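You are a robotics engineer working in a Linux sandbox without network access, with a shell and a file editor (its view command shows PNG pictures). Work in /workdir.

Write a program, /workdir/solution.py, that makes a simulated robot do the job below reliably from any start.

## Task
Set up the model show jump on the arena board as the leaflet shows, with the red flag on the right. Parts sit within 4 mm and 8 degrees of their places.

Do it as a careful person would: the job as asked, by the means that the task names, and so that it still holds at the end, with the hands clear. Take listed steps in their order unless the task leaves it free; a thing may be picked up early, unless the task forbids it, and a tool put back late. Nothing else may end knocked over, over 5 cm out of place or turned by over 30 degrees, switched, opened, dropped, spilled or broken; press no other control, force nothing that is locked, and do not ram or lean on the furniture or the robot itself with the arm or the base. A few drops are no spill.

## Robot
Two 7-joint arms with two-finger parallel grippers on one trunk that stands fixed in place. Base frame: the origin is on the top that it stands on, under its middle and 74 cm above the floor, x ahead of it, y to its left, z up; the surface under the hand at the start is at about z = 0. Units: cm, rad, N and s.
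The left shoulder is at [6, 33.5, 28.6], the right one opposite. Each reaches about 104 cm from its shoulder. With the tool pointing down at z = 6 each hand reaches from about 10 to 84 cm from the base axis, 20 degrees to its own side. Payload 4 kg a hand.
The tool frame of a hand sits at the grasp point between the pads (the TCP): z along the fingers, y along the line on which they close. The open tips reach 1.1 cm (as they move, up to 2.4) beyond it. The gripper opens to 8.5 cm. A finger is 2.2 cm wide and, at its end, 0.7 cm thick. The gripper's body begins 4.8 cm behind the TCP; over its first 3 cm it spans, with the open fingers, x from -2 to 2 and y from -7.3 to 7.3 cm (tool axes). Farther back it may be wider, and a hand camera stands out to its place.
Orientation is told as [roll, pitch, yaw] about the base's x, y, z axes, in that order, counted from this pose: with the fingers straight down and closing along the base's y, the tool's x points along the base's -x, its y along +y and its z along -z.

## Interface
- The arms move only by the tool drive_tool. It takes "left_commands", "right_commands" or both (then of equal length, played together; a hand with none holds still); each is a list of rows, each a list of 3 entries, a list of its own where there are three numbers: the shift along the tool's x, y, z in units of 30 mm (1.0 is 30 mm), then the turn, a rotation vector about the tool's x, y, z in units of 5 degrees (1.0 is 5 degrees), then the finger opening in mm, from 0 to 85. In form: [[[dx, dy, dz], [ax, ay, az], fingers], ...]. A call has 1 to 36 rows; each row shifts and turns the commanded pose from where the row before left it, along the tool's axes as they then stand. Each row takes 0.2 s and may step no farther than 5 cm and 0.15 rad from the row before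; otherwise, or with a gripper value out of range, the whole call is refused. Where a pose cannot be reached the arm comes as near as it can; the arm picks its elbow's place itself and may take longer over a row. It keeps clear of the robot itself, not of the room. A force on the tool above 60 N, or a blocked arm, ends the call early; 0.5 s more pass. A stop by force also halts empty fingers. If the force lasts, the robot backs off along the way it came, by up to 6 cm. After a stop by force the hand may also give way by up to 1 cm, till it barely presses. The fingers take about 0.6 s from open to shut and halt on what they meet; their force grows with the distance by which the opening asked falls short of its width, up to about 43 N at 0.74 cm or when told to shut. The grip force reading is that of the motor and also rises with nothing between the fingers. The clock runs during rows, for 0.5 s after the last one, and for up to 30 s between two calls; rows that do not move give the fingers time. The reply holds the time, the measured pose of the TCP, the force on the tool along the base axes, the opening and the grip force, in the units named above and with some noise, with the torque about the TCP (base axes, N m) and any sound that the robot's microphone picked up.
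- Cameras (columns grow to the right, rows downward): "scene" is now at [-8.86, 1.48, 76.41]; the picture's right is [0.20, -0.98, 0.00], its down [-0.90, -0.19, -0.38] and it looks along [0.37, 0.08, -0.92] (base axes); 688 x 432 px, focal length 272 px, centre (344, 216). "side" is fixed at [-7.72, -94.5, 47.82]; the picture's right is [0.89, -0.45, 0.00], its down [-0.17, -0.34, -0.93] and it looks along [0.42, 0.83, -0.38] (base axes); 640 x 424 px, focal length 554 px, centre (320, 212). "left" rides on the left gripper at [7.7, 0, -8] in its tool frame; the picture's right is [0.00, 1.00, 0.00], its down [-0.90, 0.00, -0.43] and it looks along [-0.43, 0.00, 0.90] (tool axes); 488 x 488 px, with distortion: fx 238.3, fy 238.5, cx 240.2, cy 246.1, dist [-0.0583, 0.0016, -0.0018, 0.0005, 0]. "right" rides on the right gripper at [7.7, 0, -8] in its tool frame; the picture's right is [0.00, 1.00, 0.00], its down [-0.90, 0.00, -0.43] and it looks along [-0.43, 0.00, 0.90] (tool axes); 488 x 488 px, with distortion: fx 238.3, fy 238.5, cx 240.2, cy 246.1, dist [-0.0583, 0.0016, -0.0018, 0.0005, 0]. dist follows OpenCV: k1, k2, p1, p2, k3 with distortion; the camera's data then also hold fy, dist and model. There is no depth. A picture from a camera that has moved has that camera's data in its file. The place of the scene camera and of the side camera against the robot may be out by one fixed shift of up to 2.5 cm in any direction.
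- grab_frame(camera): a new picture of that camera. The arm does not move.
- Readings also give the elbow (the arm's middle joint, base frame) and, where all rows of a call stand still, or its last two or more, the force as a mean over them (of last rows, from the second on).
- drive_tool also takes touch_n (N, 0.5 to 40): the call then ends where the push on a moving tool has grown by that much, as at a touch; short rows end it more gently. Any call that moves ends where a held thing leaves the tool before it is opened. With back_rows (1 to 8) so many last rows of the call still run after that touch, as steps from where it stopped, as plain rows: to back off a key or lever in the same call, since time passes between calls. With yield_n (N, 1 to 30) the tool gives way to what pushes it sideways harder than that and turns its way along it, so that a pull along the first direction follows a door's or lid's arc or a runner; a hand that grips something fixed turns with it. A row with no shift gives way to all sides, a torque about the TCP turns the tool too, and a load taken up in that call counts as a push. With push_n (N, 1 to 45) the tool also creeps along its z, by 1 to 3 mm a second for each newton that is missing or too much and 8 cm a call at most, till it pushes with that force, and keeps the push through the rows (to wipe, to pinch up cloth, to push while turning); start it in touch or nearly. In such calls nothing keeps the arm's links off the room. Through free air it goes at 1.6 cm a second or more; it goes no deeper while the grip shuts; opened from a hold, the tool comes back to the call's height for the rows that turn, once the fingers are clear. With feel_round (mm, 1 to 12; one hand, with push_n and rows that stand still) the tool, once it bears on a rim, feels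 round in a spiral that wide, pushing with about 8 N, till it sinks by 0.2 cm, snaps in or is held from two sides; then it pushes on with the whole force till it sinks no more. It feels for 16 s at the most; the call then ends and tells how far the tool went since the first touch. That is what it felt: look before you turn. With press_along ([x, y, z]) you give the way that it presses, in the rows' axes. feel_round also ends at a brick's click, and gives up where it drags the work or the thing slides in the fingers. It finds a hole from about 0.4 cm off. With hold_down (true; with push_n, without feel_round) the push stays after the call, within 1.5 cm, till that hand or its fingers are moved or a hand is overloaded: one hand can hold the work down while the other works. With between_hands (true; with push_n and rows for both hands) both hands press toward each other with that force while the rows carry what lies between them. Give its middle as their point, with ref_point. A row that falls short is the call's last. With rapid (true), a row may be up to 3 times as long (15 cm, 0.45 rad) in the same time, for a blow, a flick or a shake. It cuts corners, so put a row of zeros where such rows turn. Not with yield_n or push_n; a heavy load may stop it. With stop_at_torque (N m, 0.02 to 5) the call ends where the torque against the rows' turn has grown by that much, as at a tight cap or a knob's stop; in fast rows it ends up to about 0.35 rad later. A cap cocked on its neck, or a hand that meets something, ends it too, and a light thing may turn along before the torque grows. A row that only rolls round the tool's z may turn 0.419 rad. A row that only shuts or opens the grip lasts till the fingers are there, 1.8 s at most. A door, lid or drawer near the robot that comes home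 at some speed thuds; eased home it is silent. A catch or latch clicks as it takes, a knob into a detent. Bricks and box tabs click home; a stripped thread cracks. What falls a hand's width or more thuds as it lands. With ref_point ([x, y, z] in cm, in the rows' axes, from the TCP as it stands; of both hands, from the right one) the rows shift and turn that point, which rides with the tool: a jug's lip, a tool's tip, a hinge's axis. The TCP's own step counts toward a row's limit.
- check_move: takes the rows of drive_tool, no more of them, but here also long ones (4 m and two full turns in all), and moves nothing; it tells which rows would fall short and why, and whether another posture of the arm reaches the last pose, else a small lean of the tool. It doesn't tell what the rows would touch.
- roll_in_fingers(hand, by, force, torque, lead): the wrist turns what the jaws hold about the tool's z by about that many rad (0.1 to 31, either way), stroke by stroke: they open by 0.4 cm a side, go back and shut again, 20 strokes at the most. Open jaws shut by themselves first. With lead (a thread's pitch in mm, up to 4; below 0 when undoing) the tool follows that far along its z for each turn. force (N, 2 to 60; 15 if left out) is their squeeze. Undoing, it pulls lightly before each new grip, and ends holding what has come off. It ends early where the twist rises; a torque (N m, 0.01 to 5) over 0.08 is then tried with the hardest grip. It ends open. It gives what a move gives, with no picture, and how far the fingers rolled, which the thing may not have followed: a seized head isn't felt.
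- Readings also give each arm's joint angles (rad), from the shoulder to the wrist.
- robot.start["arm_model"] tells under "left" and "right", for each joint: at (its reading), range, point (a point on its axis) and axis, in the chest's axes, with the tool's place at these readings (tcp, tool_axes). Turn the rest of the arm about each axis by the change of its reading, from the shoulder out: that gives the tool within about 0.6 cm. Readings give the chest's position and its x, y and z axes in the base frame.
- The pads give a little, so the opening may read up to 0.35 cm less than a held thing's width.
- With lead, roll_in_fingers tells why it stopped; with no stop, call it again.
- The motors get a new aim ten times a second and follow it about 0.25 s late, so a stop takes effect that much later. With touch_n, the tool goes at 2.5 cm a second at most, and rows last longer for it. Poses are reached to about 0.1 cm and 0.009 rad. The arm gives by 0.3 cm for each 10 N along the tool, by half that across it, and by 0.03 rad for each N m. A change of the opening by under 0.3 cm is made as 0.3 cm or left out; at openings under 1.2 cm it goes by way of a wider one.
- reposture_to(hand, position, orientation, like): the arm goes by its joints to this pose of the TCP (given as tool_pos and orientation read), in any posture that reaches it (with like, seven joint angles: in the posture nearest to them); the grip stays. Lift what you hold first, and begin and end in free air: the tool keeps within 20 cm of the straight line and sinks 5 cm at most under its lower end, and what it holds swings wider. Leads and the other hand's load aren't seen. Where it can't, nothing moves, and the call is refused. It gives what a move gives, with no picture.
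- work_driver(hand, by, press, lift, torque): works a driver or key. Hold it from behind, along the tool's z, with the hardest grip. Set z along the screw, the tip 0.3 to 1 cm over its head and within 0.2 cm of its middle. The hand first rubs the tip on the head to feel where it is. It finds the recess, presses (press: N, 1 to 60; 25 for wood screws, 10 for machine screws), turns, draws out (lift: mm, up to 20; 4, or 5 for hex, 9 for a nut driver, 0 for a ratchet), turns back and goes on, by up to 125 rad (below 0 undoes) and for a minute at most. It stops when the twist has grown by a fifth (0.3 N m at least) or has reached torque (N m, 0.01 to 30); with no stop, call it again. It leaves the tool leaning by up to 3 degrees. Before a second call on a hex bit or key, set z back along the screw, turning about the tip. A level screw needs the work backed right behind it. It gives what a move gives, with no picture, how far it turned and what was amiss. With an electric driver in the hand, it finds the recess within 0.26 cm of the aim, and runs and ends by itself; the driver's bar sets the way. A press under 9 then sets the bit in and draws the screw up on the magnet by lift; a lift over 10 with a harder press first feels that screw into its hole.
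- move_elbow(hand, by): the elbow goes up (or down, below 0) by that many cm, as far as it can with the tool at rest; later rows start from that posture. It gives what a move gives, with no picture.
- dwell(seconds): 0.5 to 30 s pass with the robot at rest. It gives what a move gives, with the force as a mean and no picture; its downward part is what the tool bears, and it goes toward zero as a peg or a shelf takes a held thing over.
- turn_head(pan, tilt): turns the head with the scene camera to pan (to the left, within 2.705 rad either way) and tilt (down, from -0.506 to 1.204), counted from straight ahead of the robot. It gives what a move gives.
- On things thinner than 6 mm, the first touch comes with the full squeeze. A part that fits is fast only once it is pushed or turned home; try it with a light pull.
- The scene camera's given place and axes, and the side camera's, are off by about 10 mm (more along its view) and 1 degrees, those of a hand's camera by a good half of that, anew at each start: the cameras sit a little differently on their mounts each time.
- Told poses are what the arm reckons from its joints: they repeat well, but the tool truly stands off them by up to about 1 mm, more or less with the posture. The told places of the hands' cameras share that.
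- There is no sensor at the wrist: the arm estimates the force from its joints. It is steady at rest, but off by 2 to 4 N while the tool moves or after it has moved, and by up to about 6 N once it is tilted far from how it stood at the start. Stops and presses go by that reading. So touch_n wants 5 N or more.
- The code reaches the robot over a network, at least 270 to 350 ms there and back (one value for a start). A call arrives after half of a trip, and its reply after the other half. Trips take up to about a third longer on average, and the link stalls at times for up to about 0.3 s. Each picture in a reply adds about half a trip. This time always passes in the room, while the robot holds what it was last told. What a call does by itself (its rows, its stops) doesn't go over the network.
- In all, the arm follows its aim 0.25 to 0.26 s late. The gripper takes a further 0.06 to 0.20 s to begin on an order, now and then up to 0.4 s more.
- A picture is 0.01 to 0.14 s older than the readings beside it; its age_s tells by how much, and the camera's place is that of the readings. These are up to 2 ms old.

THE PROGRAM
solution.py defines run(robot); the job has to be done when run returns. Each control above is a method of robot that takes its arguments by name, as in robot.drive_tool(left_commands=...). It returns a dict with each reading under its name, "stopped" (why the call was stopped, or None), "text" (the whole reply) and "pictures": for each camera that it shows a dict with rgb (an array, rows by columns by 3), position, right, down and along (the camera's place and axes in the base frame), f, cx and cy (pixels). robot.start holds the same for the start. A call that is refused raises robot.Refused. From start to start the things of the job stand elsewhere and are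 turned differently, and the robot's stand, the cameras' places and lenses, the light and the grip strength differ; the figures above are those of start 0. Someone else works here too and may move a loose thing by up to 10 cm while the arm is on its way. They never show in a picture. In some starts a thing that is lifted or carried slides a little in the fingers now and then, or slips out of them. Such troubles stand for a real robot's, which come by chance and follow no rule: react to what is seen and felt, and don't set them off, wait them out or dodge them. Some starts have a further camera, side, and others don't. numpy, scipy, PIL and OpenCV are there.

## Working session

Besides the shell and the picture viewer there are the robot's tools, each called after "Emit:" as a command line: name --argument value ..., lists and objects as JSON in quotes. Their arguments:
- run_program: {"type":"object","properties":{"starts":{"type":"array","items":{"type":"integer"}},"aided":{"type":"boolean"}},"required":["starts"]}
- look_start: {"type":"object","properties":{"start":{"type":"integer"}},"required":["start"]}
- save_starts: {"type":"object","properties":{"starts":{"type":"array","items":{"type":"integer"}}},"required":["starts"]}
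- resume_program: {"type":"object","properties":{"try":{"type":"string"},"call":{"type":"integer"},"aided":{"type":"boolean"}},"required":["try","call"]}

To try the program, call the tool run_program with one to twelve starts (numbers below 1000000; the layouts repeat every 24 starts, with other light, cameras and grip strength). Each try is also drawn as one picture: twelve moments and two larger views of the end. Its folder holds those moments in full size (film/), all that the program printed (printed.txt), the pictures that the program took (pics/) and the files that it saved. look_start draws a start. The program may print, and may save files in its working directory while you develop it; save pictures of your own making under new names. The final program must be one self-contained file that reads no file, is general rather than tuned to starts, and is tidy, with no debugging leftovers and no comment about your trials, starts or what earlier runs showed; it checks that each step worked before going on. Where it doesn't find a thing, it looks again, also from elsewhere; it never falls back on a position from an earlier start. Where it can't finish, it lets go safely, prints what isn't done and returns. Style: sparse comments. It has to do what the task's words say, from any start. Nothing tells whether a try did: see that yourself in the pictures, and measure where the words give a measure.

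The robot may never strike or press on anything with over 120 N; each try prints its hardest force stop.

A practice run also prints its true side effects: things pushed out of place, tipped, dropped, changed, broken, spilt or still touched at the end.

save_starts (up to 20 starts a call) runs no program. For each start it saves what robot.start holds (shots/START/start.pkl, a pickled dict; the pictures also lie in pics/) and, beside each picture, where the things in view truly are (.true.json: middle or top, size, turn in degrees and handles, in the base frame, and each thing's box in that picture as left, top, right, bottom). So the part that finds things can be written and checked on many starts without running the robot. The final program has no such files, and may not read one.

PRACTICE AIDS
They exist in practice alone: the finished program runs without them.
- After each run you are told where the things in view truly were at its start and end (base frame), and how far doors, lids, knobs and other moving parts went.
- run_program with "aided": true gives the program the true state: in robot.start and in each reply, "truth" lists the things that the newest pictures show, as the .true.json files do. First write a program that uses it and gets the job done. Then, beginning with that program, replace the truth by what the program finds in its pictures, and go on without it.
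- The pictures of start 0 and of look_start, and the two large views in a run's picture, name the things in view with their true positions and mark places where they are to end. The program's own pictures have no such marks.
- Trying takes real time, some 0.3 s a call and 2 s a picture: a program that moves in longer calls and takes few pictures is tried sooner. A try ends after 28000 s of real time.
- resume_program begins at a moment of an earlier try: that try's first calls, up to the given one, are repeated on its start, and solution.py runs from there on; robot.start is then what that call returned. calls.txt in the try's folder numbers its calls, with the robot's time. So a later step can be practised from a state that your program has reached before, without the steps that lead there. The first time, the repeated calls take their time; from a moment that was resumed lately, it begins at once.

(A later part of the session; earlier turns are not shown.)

```bash
cd /workdir && ls && cat src/10_geom.py src/20_arm.py
```

```text
devlib.py
m1.py
m2.py
mounts16.pkl
pics
runs
shots
solution.py
src
start0
t_kin.py
tools_list.py
v
"""Builds the model show jump on the arena board, in the leaflet's order. Units: cm, rad, N."""
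import itertools
from types import SimpleNamespace

import cv2
import numpy as np
from scipy import ndimage
from scipy.spatial.transform import Rotation

X, Y, Z = np.eye(3)
DOWN = np.diag([-1.0, 1.0, -1.0])
HANDS = ('left', 'right')
rad = np.radians


class Trouble(Exception):
    """A step didn't work; the caller may look again and retry."""


# ---------------------------------------------------------------- geometry

def pose(p=(0, 0, 0), R=np.eye(3)):
    T = np.eye(4)
    T[:3, :3], T[:3, 3] = R, p
    return T


def spin(vector):
    return Rotation.from_rotvec(vector).as_matrix()


def flat(x, y, z=0.0, yaw=0.0):
    return pose((x, y, z), spin(Z * yaw))


def inv(T):
    return pose(-T[:3, :3].T @ T[:3, 3], T[:3, :3].T)


def shifted(T, by):
    return pose(T[:3, 3] + by, T[:3, :3])


def place(T, points):
    return np.asarray(points, float) @ T[:3, :3].T + T[:3, 3]


def rotvec(R):
    return Rotation.from_matrix(R).as_rotvec()


def angle(A, B):
    return np.linalg.norm(rotvec(A[:3, :3].T @ B[:3, :3]))


def apart(A, B):
    return np.linalg.norm(A[:3, 3] - B[:3, 3])


def heading(T):
    return np.arctan2(T[1, 0], T[0, 0])


def unit(v):
    return v / np.maximum(np.linalg.norm(v, axis=-1, keepdims=True), 1e-12)


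def between(A, B, t):
    turn = rotvec(A[:3, :3].T @ B[:3, :3])
    return pose(A[:3, 3] + t * (B[:3, 3] - A[:3, 3]), A[:3, :3] @ spin(turn * t))


CORNERS = np.array(list(itertools.product((-1.0, 1.0), repeat=3)))


class Solid:
    """A union of boxes, each with a centre, axes and half sizes."""

    def __init__(self, c, R, h):
        self.c, self.R, self.h = c, R, h

    def __add__(self, other):
        return join([self, other])

    def at(self, T):
        return Solid(place(T, self.c), T[:3, :3] @ self.R, self.h)

    def grown(self, by):
        return Solid(self.c, self.R, self.h + by)

    def corners(self):
        return self.c[:, None] + np.einsum('kij,knj->kni', self.R, CORNERS * self.h[:, None])

    def local(self, points):
        return np.einsum('nki,kij->nkj', points[:, None] - self.c, self.R)

    def holds(self, points):
        return (np.abs(self.local(points)) <= self.h).all(2).any(1)

    def hides(self, eye, points, slack=0.04):
        """Whether the sight line from the eye to each point passes through a box."""
        start = self.local(eye[None])
        way = self.local(points) - start
        way[np.abs(way) < 1e-9] = 1e-9
        a, b = (-self.h - start) / way, (self.h - start) / way
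        enter, leave = np.minimum(a, b).max(2), np.maximum(a, b).min(2)
        depth = np.minimum(leave, 1) - np.maximum(enter, 0)
        return (depth * np.linalg.norm(points - eye, axis=1)[:, None] > slack).any(1)

    def gap(self, other, far=6.0):
        """A lower bound on the distance to another solid; below 0 where they overlap."""
        d = other.c - self.c[:, None]
        reach = np.linalg.norm(self.h, axis=1)[:, None] + np.linalg.norm(other.h, axis=1)
        i, j = np.nonzero(np.linalg.norm(d, axis=2) < reach + far)
        if not len(i):
            return far
        A, B = self.R[i].transpose(0, 2, 1), other.R[j].transpose(0, 2, 1)
        axes = np.concatenate([A, B, np.cross(A[:, :, None], B[:, None]).reshape(-1, 9, 3)], 1)
        axes = unit(axes)
        gaps = (np.abs(axes @ d[i, j][..., None]) - np.abs(axes @ self.R[i]) @ self.h[i][..., None]
                - np.abs(axes @ other.R[j]) @ other.h[j][..., None])[..., 0]
        gaps[np.linalg.norm(axes, axis=2) < 0.5] = -np.inf
        return min(far, gaps.max(1).min())


def join(solids):
    return Solid(*(np.concatenate([getattr(s, key) for s in solids]) for key in 'cRh'))


def box(x, y, z):
    """A box from its spans; a single number is a width about 0."""
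    spans = np.array([(-s / 2, s / 2) if np.isscalar(s) else sorted(s) for s in (x, y, z)], float)
    return Solid(spans.mean(1)[None], np.eye(3)[None], np.ptp(spans, axis=1)[None] / 2)


def beam(a, b, width, depth=None, side=X):
    a, b = np.asarray(a, float), np.asarray(b, float)
    z = unit(b - a)
    y = np.cross(z, side)
    y = unit(y if np.linalg.norm(y) > 1e-3 else np.cross(z, Y))
    return box(width, depth or width, np.linalg.norm(b - a)).at(
        pose((a + b) / 2, np.column_stack([np.cross(y, z), y, z])))


def drum(radius, z, x=0.0, y=0.0):
    return join([box(2 * radius, 0.83 * radius, z).at(flat(x, y, 0, k * np.pi / 4)) for k in range(4)])


# ---------------------------------------------------------------- the robot's shape and reach

def tip_reach(opening):
    """How far the finger tips stand beyond the TCP at an opening."""
    return np.sqrt(5.715 ** 2 - (opening / 2 - 0.59) ** 2) - 3.30


def finger_solid(opening):
    tip, inner, boxes = tip_reach(opening), opening / 2, []
    for s in (1, -1):
        boxes += [box(2.2, (s * inner, s * (inner + 0.7)), (tip - 3.75, tip)),
                  box(2.0, (s * (inner + 0.6), s * (inner + 1.35)), (tip - 4.2, tip - 0.4)),
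                  box(2.9, (s * (inner + 0.05), s * (inner + 3.0)), (tip - 5.6, tip - 3.9)),
                  beam((0, s * (inner + 2.5), tip - 4.5),
                       (0, s * (5.5 + 0.13 * opening), -6.8 - 0.2 * opening), 3.2, 1.6),
                  beam((0, s * (inner + 0.7), tip - 5.2), (0, s * 1.3, -8.6), 3.9, 1.3)]
    return join(boxes)


PALM = box(4.0, 5.0, (-6.5, -4.8)) + box(4.2, 11.0, (-9.6, -6.3))
HAND_BODY = join([PALM, drum(3.8, (-22.0, -8.8)), box((-5.7, -3.0), 3.4, (-11.9, -8.1)),
                  box((3.5, 6.8), 1.8, (-12.7, -10.0)), box((6.3, 10.0), 3.0, (-11.7, -7.9)),
                  box((3.0, 8.3), 9.6, (-16.8, -14.3))])
TRUNK = join([drum(5.1, (0, 5.5)), drum(3.8, (5.5, 9.5)), box((-7, 7.6), 5.2, (9.0, 11.7)),
              drum(3.8, (9.0, 13.0), x=-8.0), beam((0, 0, 11), (-16.2, 0, 78), 3.4, 4.4)])


def hand_solid(opening):
    return finger_solid(opening) + HAND_BODY


def turns(axis, angles):
    return Rotation.from_rotvec(np.outer(angles, axis)).as_matrix()


class Kinematics:
    """One arm's joints, from the model that the robot gives."""

    def __init__(self, model, chest):
        self.at, self.range = np.array(model['at']), np.array(model['range'])
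        self.points = place(chest, model['point'])
        self.axes = unit(np.array(model['axis']) @ chest[:3, :3].T)
        axes = Rotation.from_matrix(np.array(model['tool_axes']).T).as_matrix()
        self.tool = chest @ pose(model['tcp'], axes)
        tool, points, axes = (a[0] for a in self.chain(np.zeros((1, 7))))
        self.signs = np.sign(axes[np.arange(7), [2, 1, 2, 1, 2, 1, 2]])
        self.shoulder = np.append(points[0, :2], points[1, 2])
        self.lengths = np.diff(np.append(points[[1, 3, 5], 2], tool[2, 3]))
        self.upright = tool[:3, :3]
        self.base = drum(4.9, (0, 34.0), *self.shoulder[:2])

    def chain(self, q):
        """Tool poses, joint points and joint axes for rows of joint angles."""
        R, p = np.tile(np.eye(3), (len(q), 1, 1)), np.zeros((len(q), 3))
        points, axes = [], []
        for i in range(7):
            points.append(R @ self.points[i] + p)
            axes.append(R @ self.axes[i])
            R = R @ turns(self.axes[i], q[:, i] - self.at[i])
            p = points[i] - R @ self.points[i]
        T = np.tile(np.eye(4), (len(q), 1, 1))
        T[:, :3, :3], T[:, :3, 3] = R @ self.tool[:3, :3], R @ self.tool[:3, 3] + p
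        return T, np.stack(points, 1), np.stack(axes, 1)

    def solve(self, T, swing):
        """Elbow-up joint angles for tool poses, the third joint at swing; and the room to the limits."""
        T = np.reshape(T, (-1, 4, 4))
        swing = np.broadcast_to(swing, len(T)) * self.signs[2]
        upper, fore, hand = self.lengths
        w = T[:, :3, 3] - hand * T[:, :3, 2] - self.shoulder
        bend = np.arccos(np.clip(((w * w).sum(1) - upper ** 2 - fore ** 2) / (2 * upper * fore), -0.95, 0.999))
        vx, vy = fore * np.sin(bend) * np.cos(swing), fore * np.sin(bend) * np.sin(swing)
        out = np.sqrt(np.maximum(w[:, 0] ** 2 + w[:, 1] ** 2 - vy ** 2, 1.0))
        pitch = np.arctan2(out, w[:, 2]) - np.arctan2(vx, upper + fore * np.cos(bend))
        yaw = np.arctan2(w[:, 1], w[:, 0]) - np.arctan2(vy, out)
        R = turns(Z, yaw) @ turns(Y, pitch) @ turns(Z, swing) @ turns(Y, bend)
        W = R.transpose(0, 2, 1) @ T[:, :3, :3] @ self.upright.T
        q = self.signs * np.column_stack([yaw, pitch, swing, bend, np.arctan2(W[:, 1, 2], W[:, 0, 2]),
                                          np.arccos(np.clip(W[:, 2, 2], -1, 1)),
                                          np.arctan2(W[:, 2, 1], -W[:, 2, 0])])
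        free = [0, 1, 3, 4, 5, 6]
        for _ in range(6):
            now, points, axes = self.chain(q)
            miss = np.hstack([T[:, :3, 3] - now[:, :3, 3],
                              30 * rotvec(T[:, :3, :3] @ now[:, :3, :3].transpose(0, 2, 1))])
            J = np.concatenate([np.cross(axes, now[:, None, :3, 3] - points), 30 * axes], 2)[:, free]
            step = np.linalg.solve(J @ J.transpose(0, 2, 1) + 0.1 * np.eye(6), J @ miss[..., None])
            q[:, free] += np.clip(step[..., 0], -0.3, 0.3)
        q = (q + np.pi) % (2 * np.pi) - np.pi
        room = np.minimum(q - self.range[:, 0], self.range[:, 1] - q)
        room[:, 3] = np.minimum(2.5 * (self.range[3, 1] - q[:, 3]), q[:, 3] - 0.25)
        return q, np.where(np.linalg.norm(miss, axis=1) < 0.1, room.min(1), -1.0)

    def links(self, q):
        """Boxes round the upper arm, the forearm and the wrist."""
        tool, points, axes = (a[0] for a in self.chain(q[None]))
        ends = [points[1], points[3], points[5], tool[:3, 3] - 21 * tool[:3, 2]]
        boxes = []
        for a, b, side, r in zip(ends, ends[1:], axes[[1, 3, 5]], (4.8, 4.6, 3.9)):
            along = unit(b - a)
            boxes.append(beam(a - r * along, b + (r if r > 4 else 0) * along, 2 * r + 1.5, 2 * r, side))
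        return join(boxes)
```

```bash
cd /workdir && cat src/30_fit.py devlib.py src/explore2.py && cat solution.py | tail -90
```

```text
# ---------------------------------------------------------------- pictures and edge fitting

def nudge(x):
    return pose(x[:3], spin(x[3:6]))


class View:
    """A picture with its camera: told is the pose as given, T the pose as calibrated."""

    def __init__(self, picture, mount=np.eye(4)):
        axes = np.column_stack([picture[key] for key in ('right', 'down', 'along')])
        self.told = pose(picture['position'], Rotation.from_matrix(axes).as_matrix())
        self.T = self.told @ mount
        self.f = np.array([picture['f'], picture.get('fy', picture['f'])], float)
        self.centre = np.array([picture['cx'], picture['cy']], float)
        self.dist = np.array(picture.get('dist', np.zeros(5)), float)
        self.rgb = np.ascontiguousarray(picture['rgb'][..., :3], dtype=np.float32)
        self.size = np.array(self.rgb.shape[1::-1])
        self.tone = cv2.GaussianBlur(np.sqrt(self.rgb + 6) * 20, (0, 0), 0.6)
        self.robot = None

    @property
    def eye(self):
        return self.T[:3, 3]

    def pixels(self, p):
        """Pixels of points given in the camera's frame."""
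        k1, k2, p1, p2, k3 = self.dist
        xy = np.clip(p[..., :2] / np.maximum(p[..., 2:], 1e-3), -1.6, 1.6)
        x, y = xy[..., 0], xy[..., 1]
        r = x * x + y * y
        scale = 1 + r * (k1 + r * (k2 + r * k3))
        return np.stack([x * scale + 2 * p1 * x * y + p2 * (r + 2 * x * x),
                         y * scale + p1 * (r + 2 * y * y) + 2 * p2 * x * y], -1) * self.f + self.centre

    def project(self, points):
        return self.pixels(place(inv(self.T), points))

    def inside(self, uv, border=2):
        return ((uv > border) & (uv < self.size - 1 - border)).all(-1)

    def on_level(self, uv, z):
        """Where the sight lines of pixels meet the level z."""
        K = np.array([[self.f[0], 0, self.centre[0]], [0, self.f[1], self.centre[1]], [0, 0, 1]])
        xy = cv2.undistortPoints(np.reshape(uv, (-1, 1, 2)).astype(float), K, self.dist)[:, 0]
        way = np.column_stack([xy, np.ones(len(xy))]) @ self.T[:3, :3].T
        return self.eye + way * (z - self.eye[2]) / np.minimum(way[:, 2:], -1e-3)

    def sample(self, image, uv):
        uv = np.asarray(uv, np.float32)
        grid = uv.reshape(len(uv), -1, 2)
        out = cv2.remap(image, grid[..., 0], grid[..., 1], cv2.INTER_LINEAR, borderMode=cv2.BORDER_REPLICATE)
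        return out.reshape(uv.shape[:-1] + image.shape[2:])


def outline(x, y, z):
    """The four sides of a level rectangle."""
    c = box(x, y, (z, z)).corners()[0, [0, 2, 6, 4]]
    return np.stack([c, np.roll(c, -1, 0)], 1)


def box_lines(solid):
    pairs = [(i, i + k) for i in range(8) for k in (1, 2, 4) if not i & k]
    return solid.corners()[:, pairs].reshape(-1, 2, 3)


class Shape:
    """What a thing looks like: its solid, points on its creases and paint lines, and round rods."""

    def __init__(self, solid, step, creased=None, lines=(), rods=()):
        self.solid, self.step, self.rods = solid, step, rods
        p, t = self.spread(box_lines(solid if creased is None else creased))
        side = unit(np.cross(t, np.where(np.abs(t[:, 2:]) > 0.9, X, Z)))
        other = np.cross(t, side)
        filled = sum(solid.holds(p + 0.02 * (a * side + b * other)).astype(int)
                     for a in (1, -1) for b in (1, -1))
        p, t = p[filled % 2 == 1], t[filled % 2 == 1]
        if len(lines):
            p, t = (np.vstack(both) for both in zip((p, t), self.spread(np.array(lines, float))))
        self.points, self.tangents = p, t

    def spread(self, lines):
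        p, t = [np.zeros((0, 3))], [np.zeros((0, 3))]
        for a, b in lines:
            length = np.linalg.norm(b - a)
            n = max(1, int(length / self.step))
            p.append(a + np.outer((np.arange(n) + 1) / (n + 1), b - a))
            t.append(np.tile((b - a) / length, (n, 1)))
        return np.vstack(p), np.vstack(t)

    def edges(self, eye):
        """Edge points and their directions that show from an eye in the thing's own frame."""
        lines = []
        for a, b, radius in self.rods:
            a, b = np.array(a, float), np.array(b, float)
            side = radius * unit(np.cross(b - a, eye - a))
            lines += [(a + side, b + side), (a - side, b - side)]
        p, t = self.spread(lines)
        p, t = np.vstack([self.points, p]), np.vstack([self.tangents, t])
        shows = ~self.solid.hides(eye, p)
        return p[shows], t[shows]


def shown_edges(view, shape, M, blocks):
    """Edge points of a shape at M in the camera's frame, with their pixels and normals."""
    p, t = shape.edges(inv(M)[:3, 3])
    seen = place(M, p)
    uv = view.pixels(seen)
    along = view.pixels(place(M, p + 0.05 * t)) - uv
    keep = view.inside(uv, 4) & (seen[:, 2] > 2)
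    keep &= np.linalg.norm(along, axis=1) * seen[:, 2] > 0.01 * view.f[0]
    if blocks is not None and keep.any():
        keep[keep] = ~blocks.hides(np.zeros(3), seen[keep])
    return p[keep], uv[keep], unit(along[keep])[:, ::-1] * [1, -1]


def match_edges(view, shape, M, blocks, reach):
    """Finds the picture's edge across each model edge point, within about reach pixels."""
    p, uv, normal = shown_edges(view, shape, M, blocks)
    if not len(p):
        return SimpleNamespace(p=p, uv=uv, normal=normal, weight=np.zeros(0), off=np.zeros(0), strength=np.zeros(0))
    along = normal[:, ::-1] * [1, -1]
    steps = np.arange(-2 * np.ceil(reach) - 4, 2 * np.ceil(reach) + 5) / 2
    line = uv[:, None] + steps[:, None] * normal[:, None]
    profile = sum(view.sample(view.tone, line + k * along[:, None]) for k in (-1.2, 0, 1.2)) / 3
    slope = np.linalg.norm(profile[:, 2:] - profile[:, :-2], axis=2)
    before, here, after, steps = slope[:, :-2], slope[:, 1:-1], slope[:, 2:], steps[2:-2]
    merit = np.sqrt(here) * ((here >= before) & (here > after)) * np.exp(-(steps / reach) ** 2)
    rows, best = np.arange(len(p)), merit.argmax(1)
    a, b, c = before[rows, best], here[rows, best], after[rows, best]
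    off = steps[best] + np.clip(0.25 * (a - c) / np.minimum(a - 2 * b + c, -1e-6), -0.5, 0.5)
    strength = np.where(merit[rows, best] > 0, b, 0)
    weight = np.clip((strength - 4) / 14, 0, 1)
    if reach < 3:
        d = uv[None] - uv[:, None]
        across = np.abs((d * normal[:, None]).sum(2))
        crowd = (np.abs((d * along[:, None]).sum(2)) < 4) & (across > 0.3) & (across < 2.8)
        weight = weight * np.where((crowd & (np.abs(normal @ normal.T) > 0.9)).any(1), 0.15, 1)
    return SimpleNamespace(p=p, uv=uv + off[:, None] * normal, normal=normal, weight=weight, off=off,
                           strength=strength)


def fit_edges(sights, poses, sigma, reaches):
    """Fits parameters x, with spread sigma about 0, so that the shapes' edges meet the pictures'.

    Each sight is (view, shape, blocking solid or None); poses(x) gives each one's pose in its camera.
    """
    sigma = np.asarray(sigma, float)
    sights = [(v, s, None if b is None else b.at(inv(v.T))) for v, s, b in sights]
    x, H = np.zeros(len(sigma)), np.eye(len(sigma))
    for reach in reaches:
        found = [match_edges(v, s, M, b, reach) for (v, s, b), M in zip(sights, poses(x * sigma))]
        weight = np.concatenate([m.weight for m in found])

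        def miss(x):
            return np.concatenate([((v.pixels(place(M, m.p)) - m.uv) * m.normal).sum(1)
                                   for (v, _, _), M, m in zip(sights, poses(x * sigma), found)])

        r = miss(x)
        J = np.column_stack([(miss(x + 1e-4 * e) - r) / 1e-4 for e in np.eye(len(x))])
        step = np.zeros(len(x))
        for _ in range(5):
            w = weight / (1 + ((r + J @ step) / (0.3 * reach)) ** 2) ** 2 / max(1, reach / 2)
            H = J.T @ (w[:, None] * J) + np.eye(len(x))
            step = -np.linalg.solve(H, J.T @ (w * r) + x)
        x += step
    hits = [(np.abs(m.off) < 0.9) * np.clip((m.strength - 4) / 6, 0, 1) for m in found]
    return SimpleNamespace(x=x * sigma, spread=np.sqrt(np.diag(np.linalg.inv(H))) * sigma, found=found,
                           count=[len(h) for h in hits], score=[h.sum() / max(len(h), 8) for h in hits])
import pickle,time,glob,json,sys
for _f in sorted(glob.glob('/workdir/src/[0-9]*.py')): exec(compile(open(_f).read(),_f,'exec'))
np.set_printoptions(precision=3,suppress=True,linewidth=160)
def tool_of(st,h): return pose(st[h+'_tool_pos'],Rotation.from_euler('xyz',st[h+'_orientation']).as_matrix()@DOWN)
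def overlay(view,items,centre=None,half=None,size=600,gamma=1.0,flip=True,blocks=None):
    """items: (shape,T,colour)"""
    pts=[shown_edges(view,s,inv(view.T)@T,None if blocks is None else blocks.at(inv(view.T)))[1] for s,T,c in items]
    allp=np.vstack(pts) if pts else np.zeros((0,2))
    if centre is None: centre=(allp.min(0)+allp.max(0))/2 if len(allp) else view.size/2
    if half is None: half=np.ptp(allp,axis=0).max()/2+12 if len(allp) else 200
    k=size/(2*half); s=-1 if flip else 1
    A=np.array([[s*k,0,size/2-s*k*centre[0]],[0,s*k,size/2-s*k*centre[1]]])
    im=cv2.warpAffine((255*(view.rgb[...,::-1]/255)**gamma).astype(np.uint8),A,(size,size),flags=cv2.INTER_CUBIC)
    for p,(sh,T,c) in zip(pts,items):
        for u in p@A[:,:2].T+A[:,2]: cv2.circle(im,(int(u[0]*16),int(u[1]*16)),16,c,-1,cv2.LINE_AA,4)
    return im
def sheet(ims,n,name='v/a.png'):
    ims=list(ims)
    while len(ims)%n: ims.append(ims[0]*0)
    cv2.imwrite('/workdir/'+name,np.vstack([np.hstack(ims[i:i+n]) for i in range(0,len(ims),n)]))
def rectify(view,T,a,b,k,ticks=1.0,gamma=1.0):
    """plane z=0 of T; a,b spans of x,y; y up"""
    xs=np.arange(a[0],a[1],1/k); ys=np.arange(b[1],b[0],-1/k)
    A,B=np.meshgrid(xs,ys)
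    uv=view.project(place(T,np.stack([A,B,0*A],-1))).astype(np.float32)
    im=cv2.remap((255*(view.rgb[...,::-1]/255)**gamma).astype(np.uint8),uv[...,0],uv[...,1],cv2.INTER_CUBIC)
    for x in np.arange(np.ceil(a[0]/ticks),a[1]/ticks)*ticks:
        c=int(round((x-a[0])*k)); 
        if c<im.shape[1]: im[::4,c]=(255,0,255); cv2.putText(im,'%g'%x,(c,10),0,.35,(255,0,0))
    for y in np.arange(np.ceil(b[0]/ticks),b[1]/ticks)*ticks:
        c=int(round((b[1]-y)*k)); 
        if c<im.shape[0]: im[c,::4]=(255,0,255); cv2.putText(im,'%g'%y,(0,c),0,.35,(255,0,0))
    return im

import pickle
class Bot:
    def __init__(s, robot):
        s.r, s.last, s.log = robot, robot.start, []
        d = robot.start
        chest = pose(d['chest position'], np.array(d['chest axes']).T)
        s.k = {h: Kinematics(d['arm_model'][h], chest) for h in HANDS}
        s.cmd = {h: s.pose(h) for h in HANDS}
        s.grip = {h: 85.0 for h in HANDS}
    def pose(s, h):
        return pose(s.last[h + '_tool_pos'], Rotation.from_euler('xyz', s.last[h + '_orientation']).as_matrix() @ DOWN)
    def q(s, h): return np.array(s.last[h + '_joint angles'])
    def report(s, h, tag, t0, q=None):
        T, C = s.pose(h), s.cmd[h]
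        print(tag, h, C[:3, 3].round(1), 'dt %.1f' % (s.last['clock'] - t0), 'err', (T[:3, 3] - C[:3, 3]).round(2), np.degrees(rotvec(T[:3, :3] @ C[:3, :3].T)).round(2), s.q(h).round(2), '' if q is None else 'dq %.3f' % np.abs(q - s.q(h)).max(), s.last['stopped'] or '')
    def line(s, h, T, step=3.0, grip=None, **kw):
        A = s.cmd[h]; t0 = s.last['clock']
        if grip is not None: s.grip[h] = grip
        n = int(max(1, np.ceil(apart(A, T) / step), np.ceil(angle(A, T) / 0.12)))
        P = [between(A, T, i / n) for i in range(n + 1)]
        rows = [[((inv(a) @ b)[:3, 3] / 3).tolist(), (np.degrees(rotvec((inv(a) @ b)[:3, :3])) / 5).tolist(), s.grip[h]] for a, b in zip(P, P[1:])]
        s.last = s.r.drive_tool(**{h + '_commands': rows}, **kw)
        s.cmd[h] = T
        s.report(h, 'line', t0)
    def repost(s, h, T, T2=None):
        best = None
        for sw in (0, 0.4, -0.4, 0.8, -0.8):
            q, room = s.k[h].solve([T, T if T2 is None else T2], sw)
            if room.min() > 0.3: best = q[0]; break
        if best is None: print('no posture', T[:3, 3]); return False
        t0 = s.last['clock']
        try:
            s.last = s.r.reposture_to(hand=h, position=T[:3, 3].tolist(), orientation=Rotation.from_matrix(T[:3, :3] @ DOWN).as_euler('xyz').tolist(), like=best.tolist())
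        except s.r.Refused as e:
            print('refused', e); return False
        s.cmd[h] = T
        s.report(h, 'repost', t0, best)
        return True
    def snap(s, cam, name):
        r = s.r.grab_frame(camera=cam)
        s.log.append(dict(name=name, cam=cam, pic=r['pictures'][cam], state={k: v for k, v in s.last.items() if k not in ('pictures', 'truth')}, truth=r.get('truth')))
    def view(s, h, name, target, dist, az, tilt, up=0.15, safe=26):
        R = spin(Z * rad(az)) @ spin(-Y * rad(tilt - 25.6)) @ DOWN
        along, down = R @ [-0.433, 0, 0.901], R @ [-0.901, 0, -0.433]
        T = pose(np.array(target) - dist * (along - up * down) - R @ [7.7, 0, -8], R)
        U = shifted(T, Z * max(0, safe - T[2, 3]))
        if s.cmd[h][2, 3] < safe: s.line(h, shifted(s.cmd[h], Z * (safe - s.cmd[h][2, 3])), step=4)
        if s.repost(h, U, T):
            if apart(U, T) > 0.01: s.line(h, T)
            s.snap(h, name)
    def save(s): pickle.dump(s.log, open('log.pkl', 'wb'))
        s.r, s.last, s.log = robot, robot.start, []
        d = robot.start
        chest = pose(d['chest position'], np.array(d['chest axes']).T)
        s.k = {h: Kinematics(d['arm_model'][h], chest) for h in HANDS}
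        s.cmd = {h: s.pose(h) for h in HANDS}
        s.grip = {h: 85.0 for h in HANDS}
    def pose(s, h):
        return pose(s.last[h + '_tool_pos'], Rotation.from_euler('xyz', s.last[h + '_orientation']).as_matrix() @ DOWN)
    def q(s, h): return np.array(s.last[h + '_joint angles'])
    def report(s, h, tag, t0, q=None):
        T, C = s.pose(h), s.cmd[h]
        print(tag, h, C[:3, 3].round(1), 'dt %.1f' % (s.last['clock'] - t0), 'err', (T[:3, 3] - C[:3, 3]).round(2), np.degrees(rotvec(T[:3, :3] @ C[:3, :3].T)).round(2), s.q(h).round(2), '' if q is None else 'dq %.3f' % np.abs(q - s.q(h)).max(), s.last['stopped'] or '')
    def line(s, h, T, step=3.0, grip=None, **kw):
        A = s.cmd[h]; t0 = s.last['clock']
        if grip is not None: s.grip[h] = grip
        n = int(max(1, np.ceil(apart(A, T) / step), np.ceil(angle(A, T) / 0.12)))
        P = [between(A, T, i / n) for i in range(n + 1)]
        rows = [[((inv(a) @ b)[:3, 3] / 3).tolist(), (np.degrees(rotvec((inv(a) @ b)[:3, :3])) / 5).tolist(), s.grip[h]] for a, b in zip(P, P[1:])]
        s.last = s.r.drive_tool(**{h + '_commands': rows}, **kw)
        s.cmd[h] = T
        s.report(h, 'line', t0)
    def repost(s, h, T, T2=None):
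        best = None
        for sw in (0, 0.4, -0.4, 0.8, -0.8):
            q, room = s.k[h].solve([T, T if T2 is None else T2], sw)
            if room.min() > 0.3: best = q[0]; break
        if best is None: print('no posture', T[:3, 3]); return False
        t0 = s.last['clock']
        try:
            s.last = s.r.reposture_to(hand=h, position=T[:3, 3].tolist(), orientation=Rotation.from_matrix(T[:3, :3] @ DOWN).as_euler('xyz').tolist(), like=best.tolist())
        except s.r.Refused as e:
            print('refused', e); return False
        s.cmd[h] = T
        s.report(h, 'repost', t0, best)
        return True
    def snap(s, cam, name):
        r = s.r.grab_frame(camera=cam)
        s.log.append(dict(name=name, cam=cam, pic=r['pictures'][cam], state={k: v for k, v in s.last.items() if k not in ('pictures', 'truth')}, truth=r.get('truth')))
    def view(s, h, name, target, dist, az, tilt, up=0.15, safe=26):
        R = spin(Z * rad(az)) @ spin(-Y * rad(tilt - 25.6)) @ DOWN
        along, down = R @ [-0.433, 0, 0.901], R @ [-0.901, 0, -0.433]
        T = pose(np.array(target) - dist * (along - up * down) - R @ [7.7, 0, -8], R)
        U = shifted(T, Z * max(0, safe - T[2, 3]))
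        if s.cmd[h][2, 3] < safe: s.line(h, shifted(s.cmd[h], Z * (safe - s.cmd[h][2, 3])), step=4)
        if s.repost(h, U, T):
            if apart(U, T) > 0.01: s.line(h, T)
            s.snap(h, name)
    def save(s): pickle.dump(s.log, open('log.pkl', 'wb'))

def run(robot):
    b = Bot(robot)
    D = lambda x, y, z, yaw: flat(x, y, z, rad(yaw)) @ pose(R=DOWN)
    def st(h, tag):
        r = b.last
        print('  ', tag, r[h + '_tool_pos'], 'F', r[h + '_contact_force'], 'T', r[h + '_torque'], r[h + '_grip_width'], r[h + '_grasp_force'], [k for k in r if 'sound' in k or 'hear' in k], r['text'].split('\n')[-1][:100])
    def truth(name):
        print('   truth', [(t['name'], t['centre'], t['yaw'], t['tilt']) for t in b.log[-1]['truth'] if name in t['name']])
    def up(h, dz, **kw): b.line(h, shifted(b.cmd[h], dz * Z), **kw)
    def down(h, dz):
        A = b.cmd[h]
        b.line(h, shifted(A, -dz * Z), step=0.2, touch_n=6); st(h, 'down')
        if b.last['stopped']: b.cmd[h] = shifted(A, Z * (b.pose(h)[2, 3] - A[2, 3]))
    h = 'left'
    b.repost(h, D(46.9, 24, 26, 92)); b.line(h, D(46.9, 24, 20, 92), grip=35); b.snap(h, 'pre_std')
    b.line(h, D(46.9, 24, 11.6, 92)); b.line(h, b.cmd[h], grip=0); st(h, 'grip'); up(h, 5); st(h, 'lift'); b.snap(h, 'held_std'); truth('short')
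    b.line(h, D(38, 2, 22, 92))
    b.view('right', 'foot', (38, 2, 12.5), 17, 90, 85, safe=0, up=0.3)
    b.line('right', shifted(b.cmd['right'], [0, -15, 8]))
    b.repost('right', D(40, -35, 30, -90))
    b.line(h, D(31, 15.5, 16, 90)); b.line(h, D(31, 15.5, 11.6 + 1.3 + 0.5, 90)); b.snap(h, 'hover_std')
    down(h, 2.2); b.snap(h, 'in_std'); truth('short'); truth('board')
    up(h, 0.15); st(h, 'relieved')
    b.snap(h, 'probed'); truth('board')
    b.line(h, b.cmd[h], grip=35); up(h, 8); b.snap(h, 'set_std'); truth('short')
    b.repost(h, D(30, 50, 30, 90))
    h = 'right'
    b.repost(h, D(31.5, -33.7, 18, 184)); b.line(h, D(31.5, -33.7, 9, 184), grip=60); b.snap(h, 'pre_cup')
    b.line(h, D(31.5, -33.7, 2.45, 184)); b.line(h, b.cmd[h], grip=0); st(h, 'grip'); up(h, 3); b.snap(h, 'held_cup'); truth('cup')
    b.line(h, D(31.5, -33.7, 20, 184)); b.line(h, D(31, 14.45, 20, 180)); b.line(h, D(31, 14.45, 2.45 + 12.7 + 0.5, 180)); b.snap(h, 'hover_cup')
    down(h, 5.6); b.snap(h, 'in_cup'); truth('cup'); truth('short')
    b.line(h, b.cmd[h], grip=55); up(h, 8); b.snap(h, 'set_cup'); truth('cup')
    up(h, 6)
    x, y = 43.2 - 0.98 * np.cos(rad(-80)), -12.1 - 0.98 * np.sin(rad(-80))
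    b.repost(h, D(x, y, 24, -80)); b.line(h, D(x, y, 10, -80), grip=36); b.snap(h, 'pre_flag')
    b.line(h, D(x, y, 2.65, -80)); b.line(h, b.cmd[h], grip=0); st(h, 'grip'); up(h, 3); b.snap(h, 'held_flag'); truth('flag')
    up(h, 22)
    b.repost(h, pose((42, -4, 32), spin(X * rad(70)) @ spin(Z * rad(-90)) @ DOWN))
    b.view('left', 'under', (42, -2, 31.3), 15, -90, 90, safe=0, up=0.3)
    b.snap('scene', 'scene')
    b.save()
```

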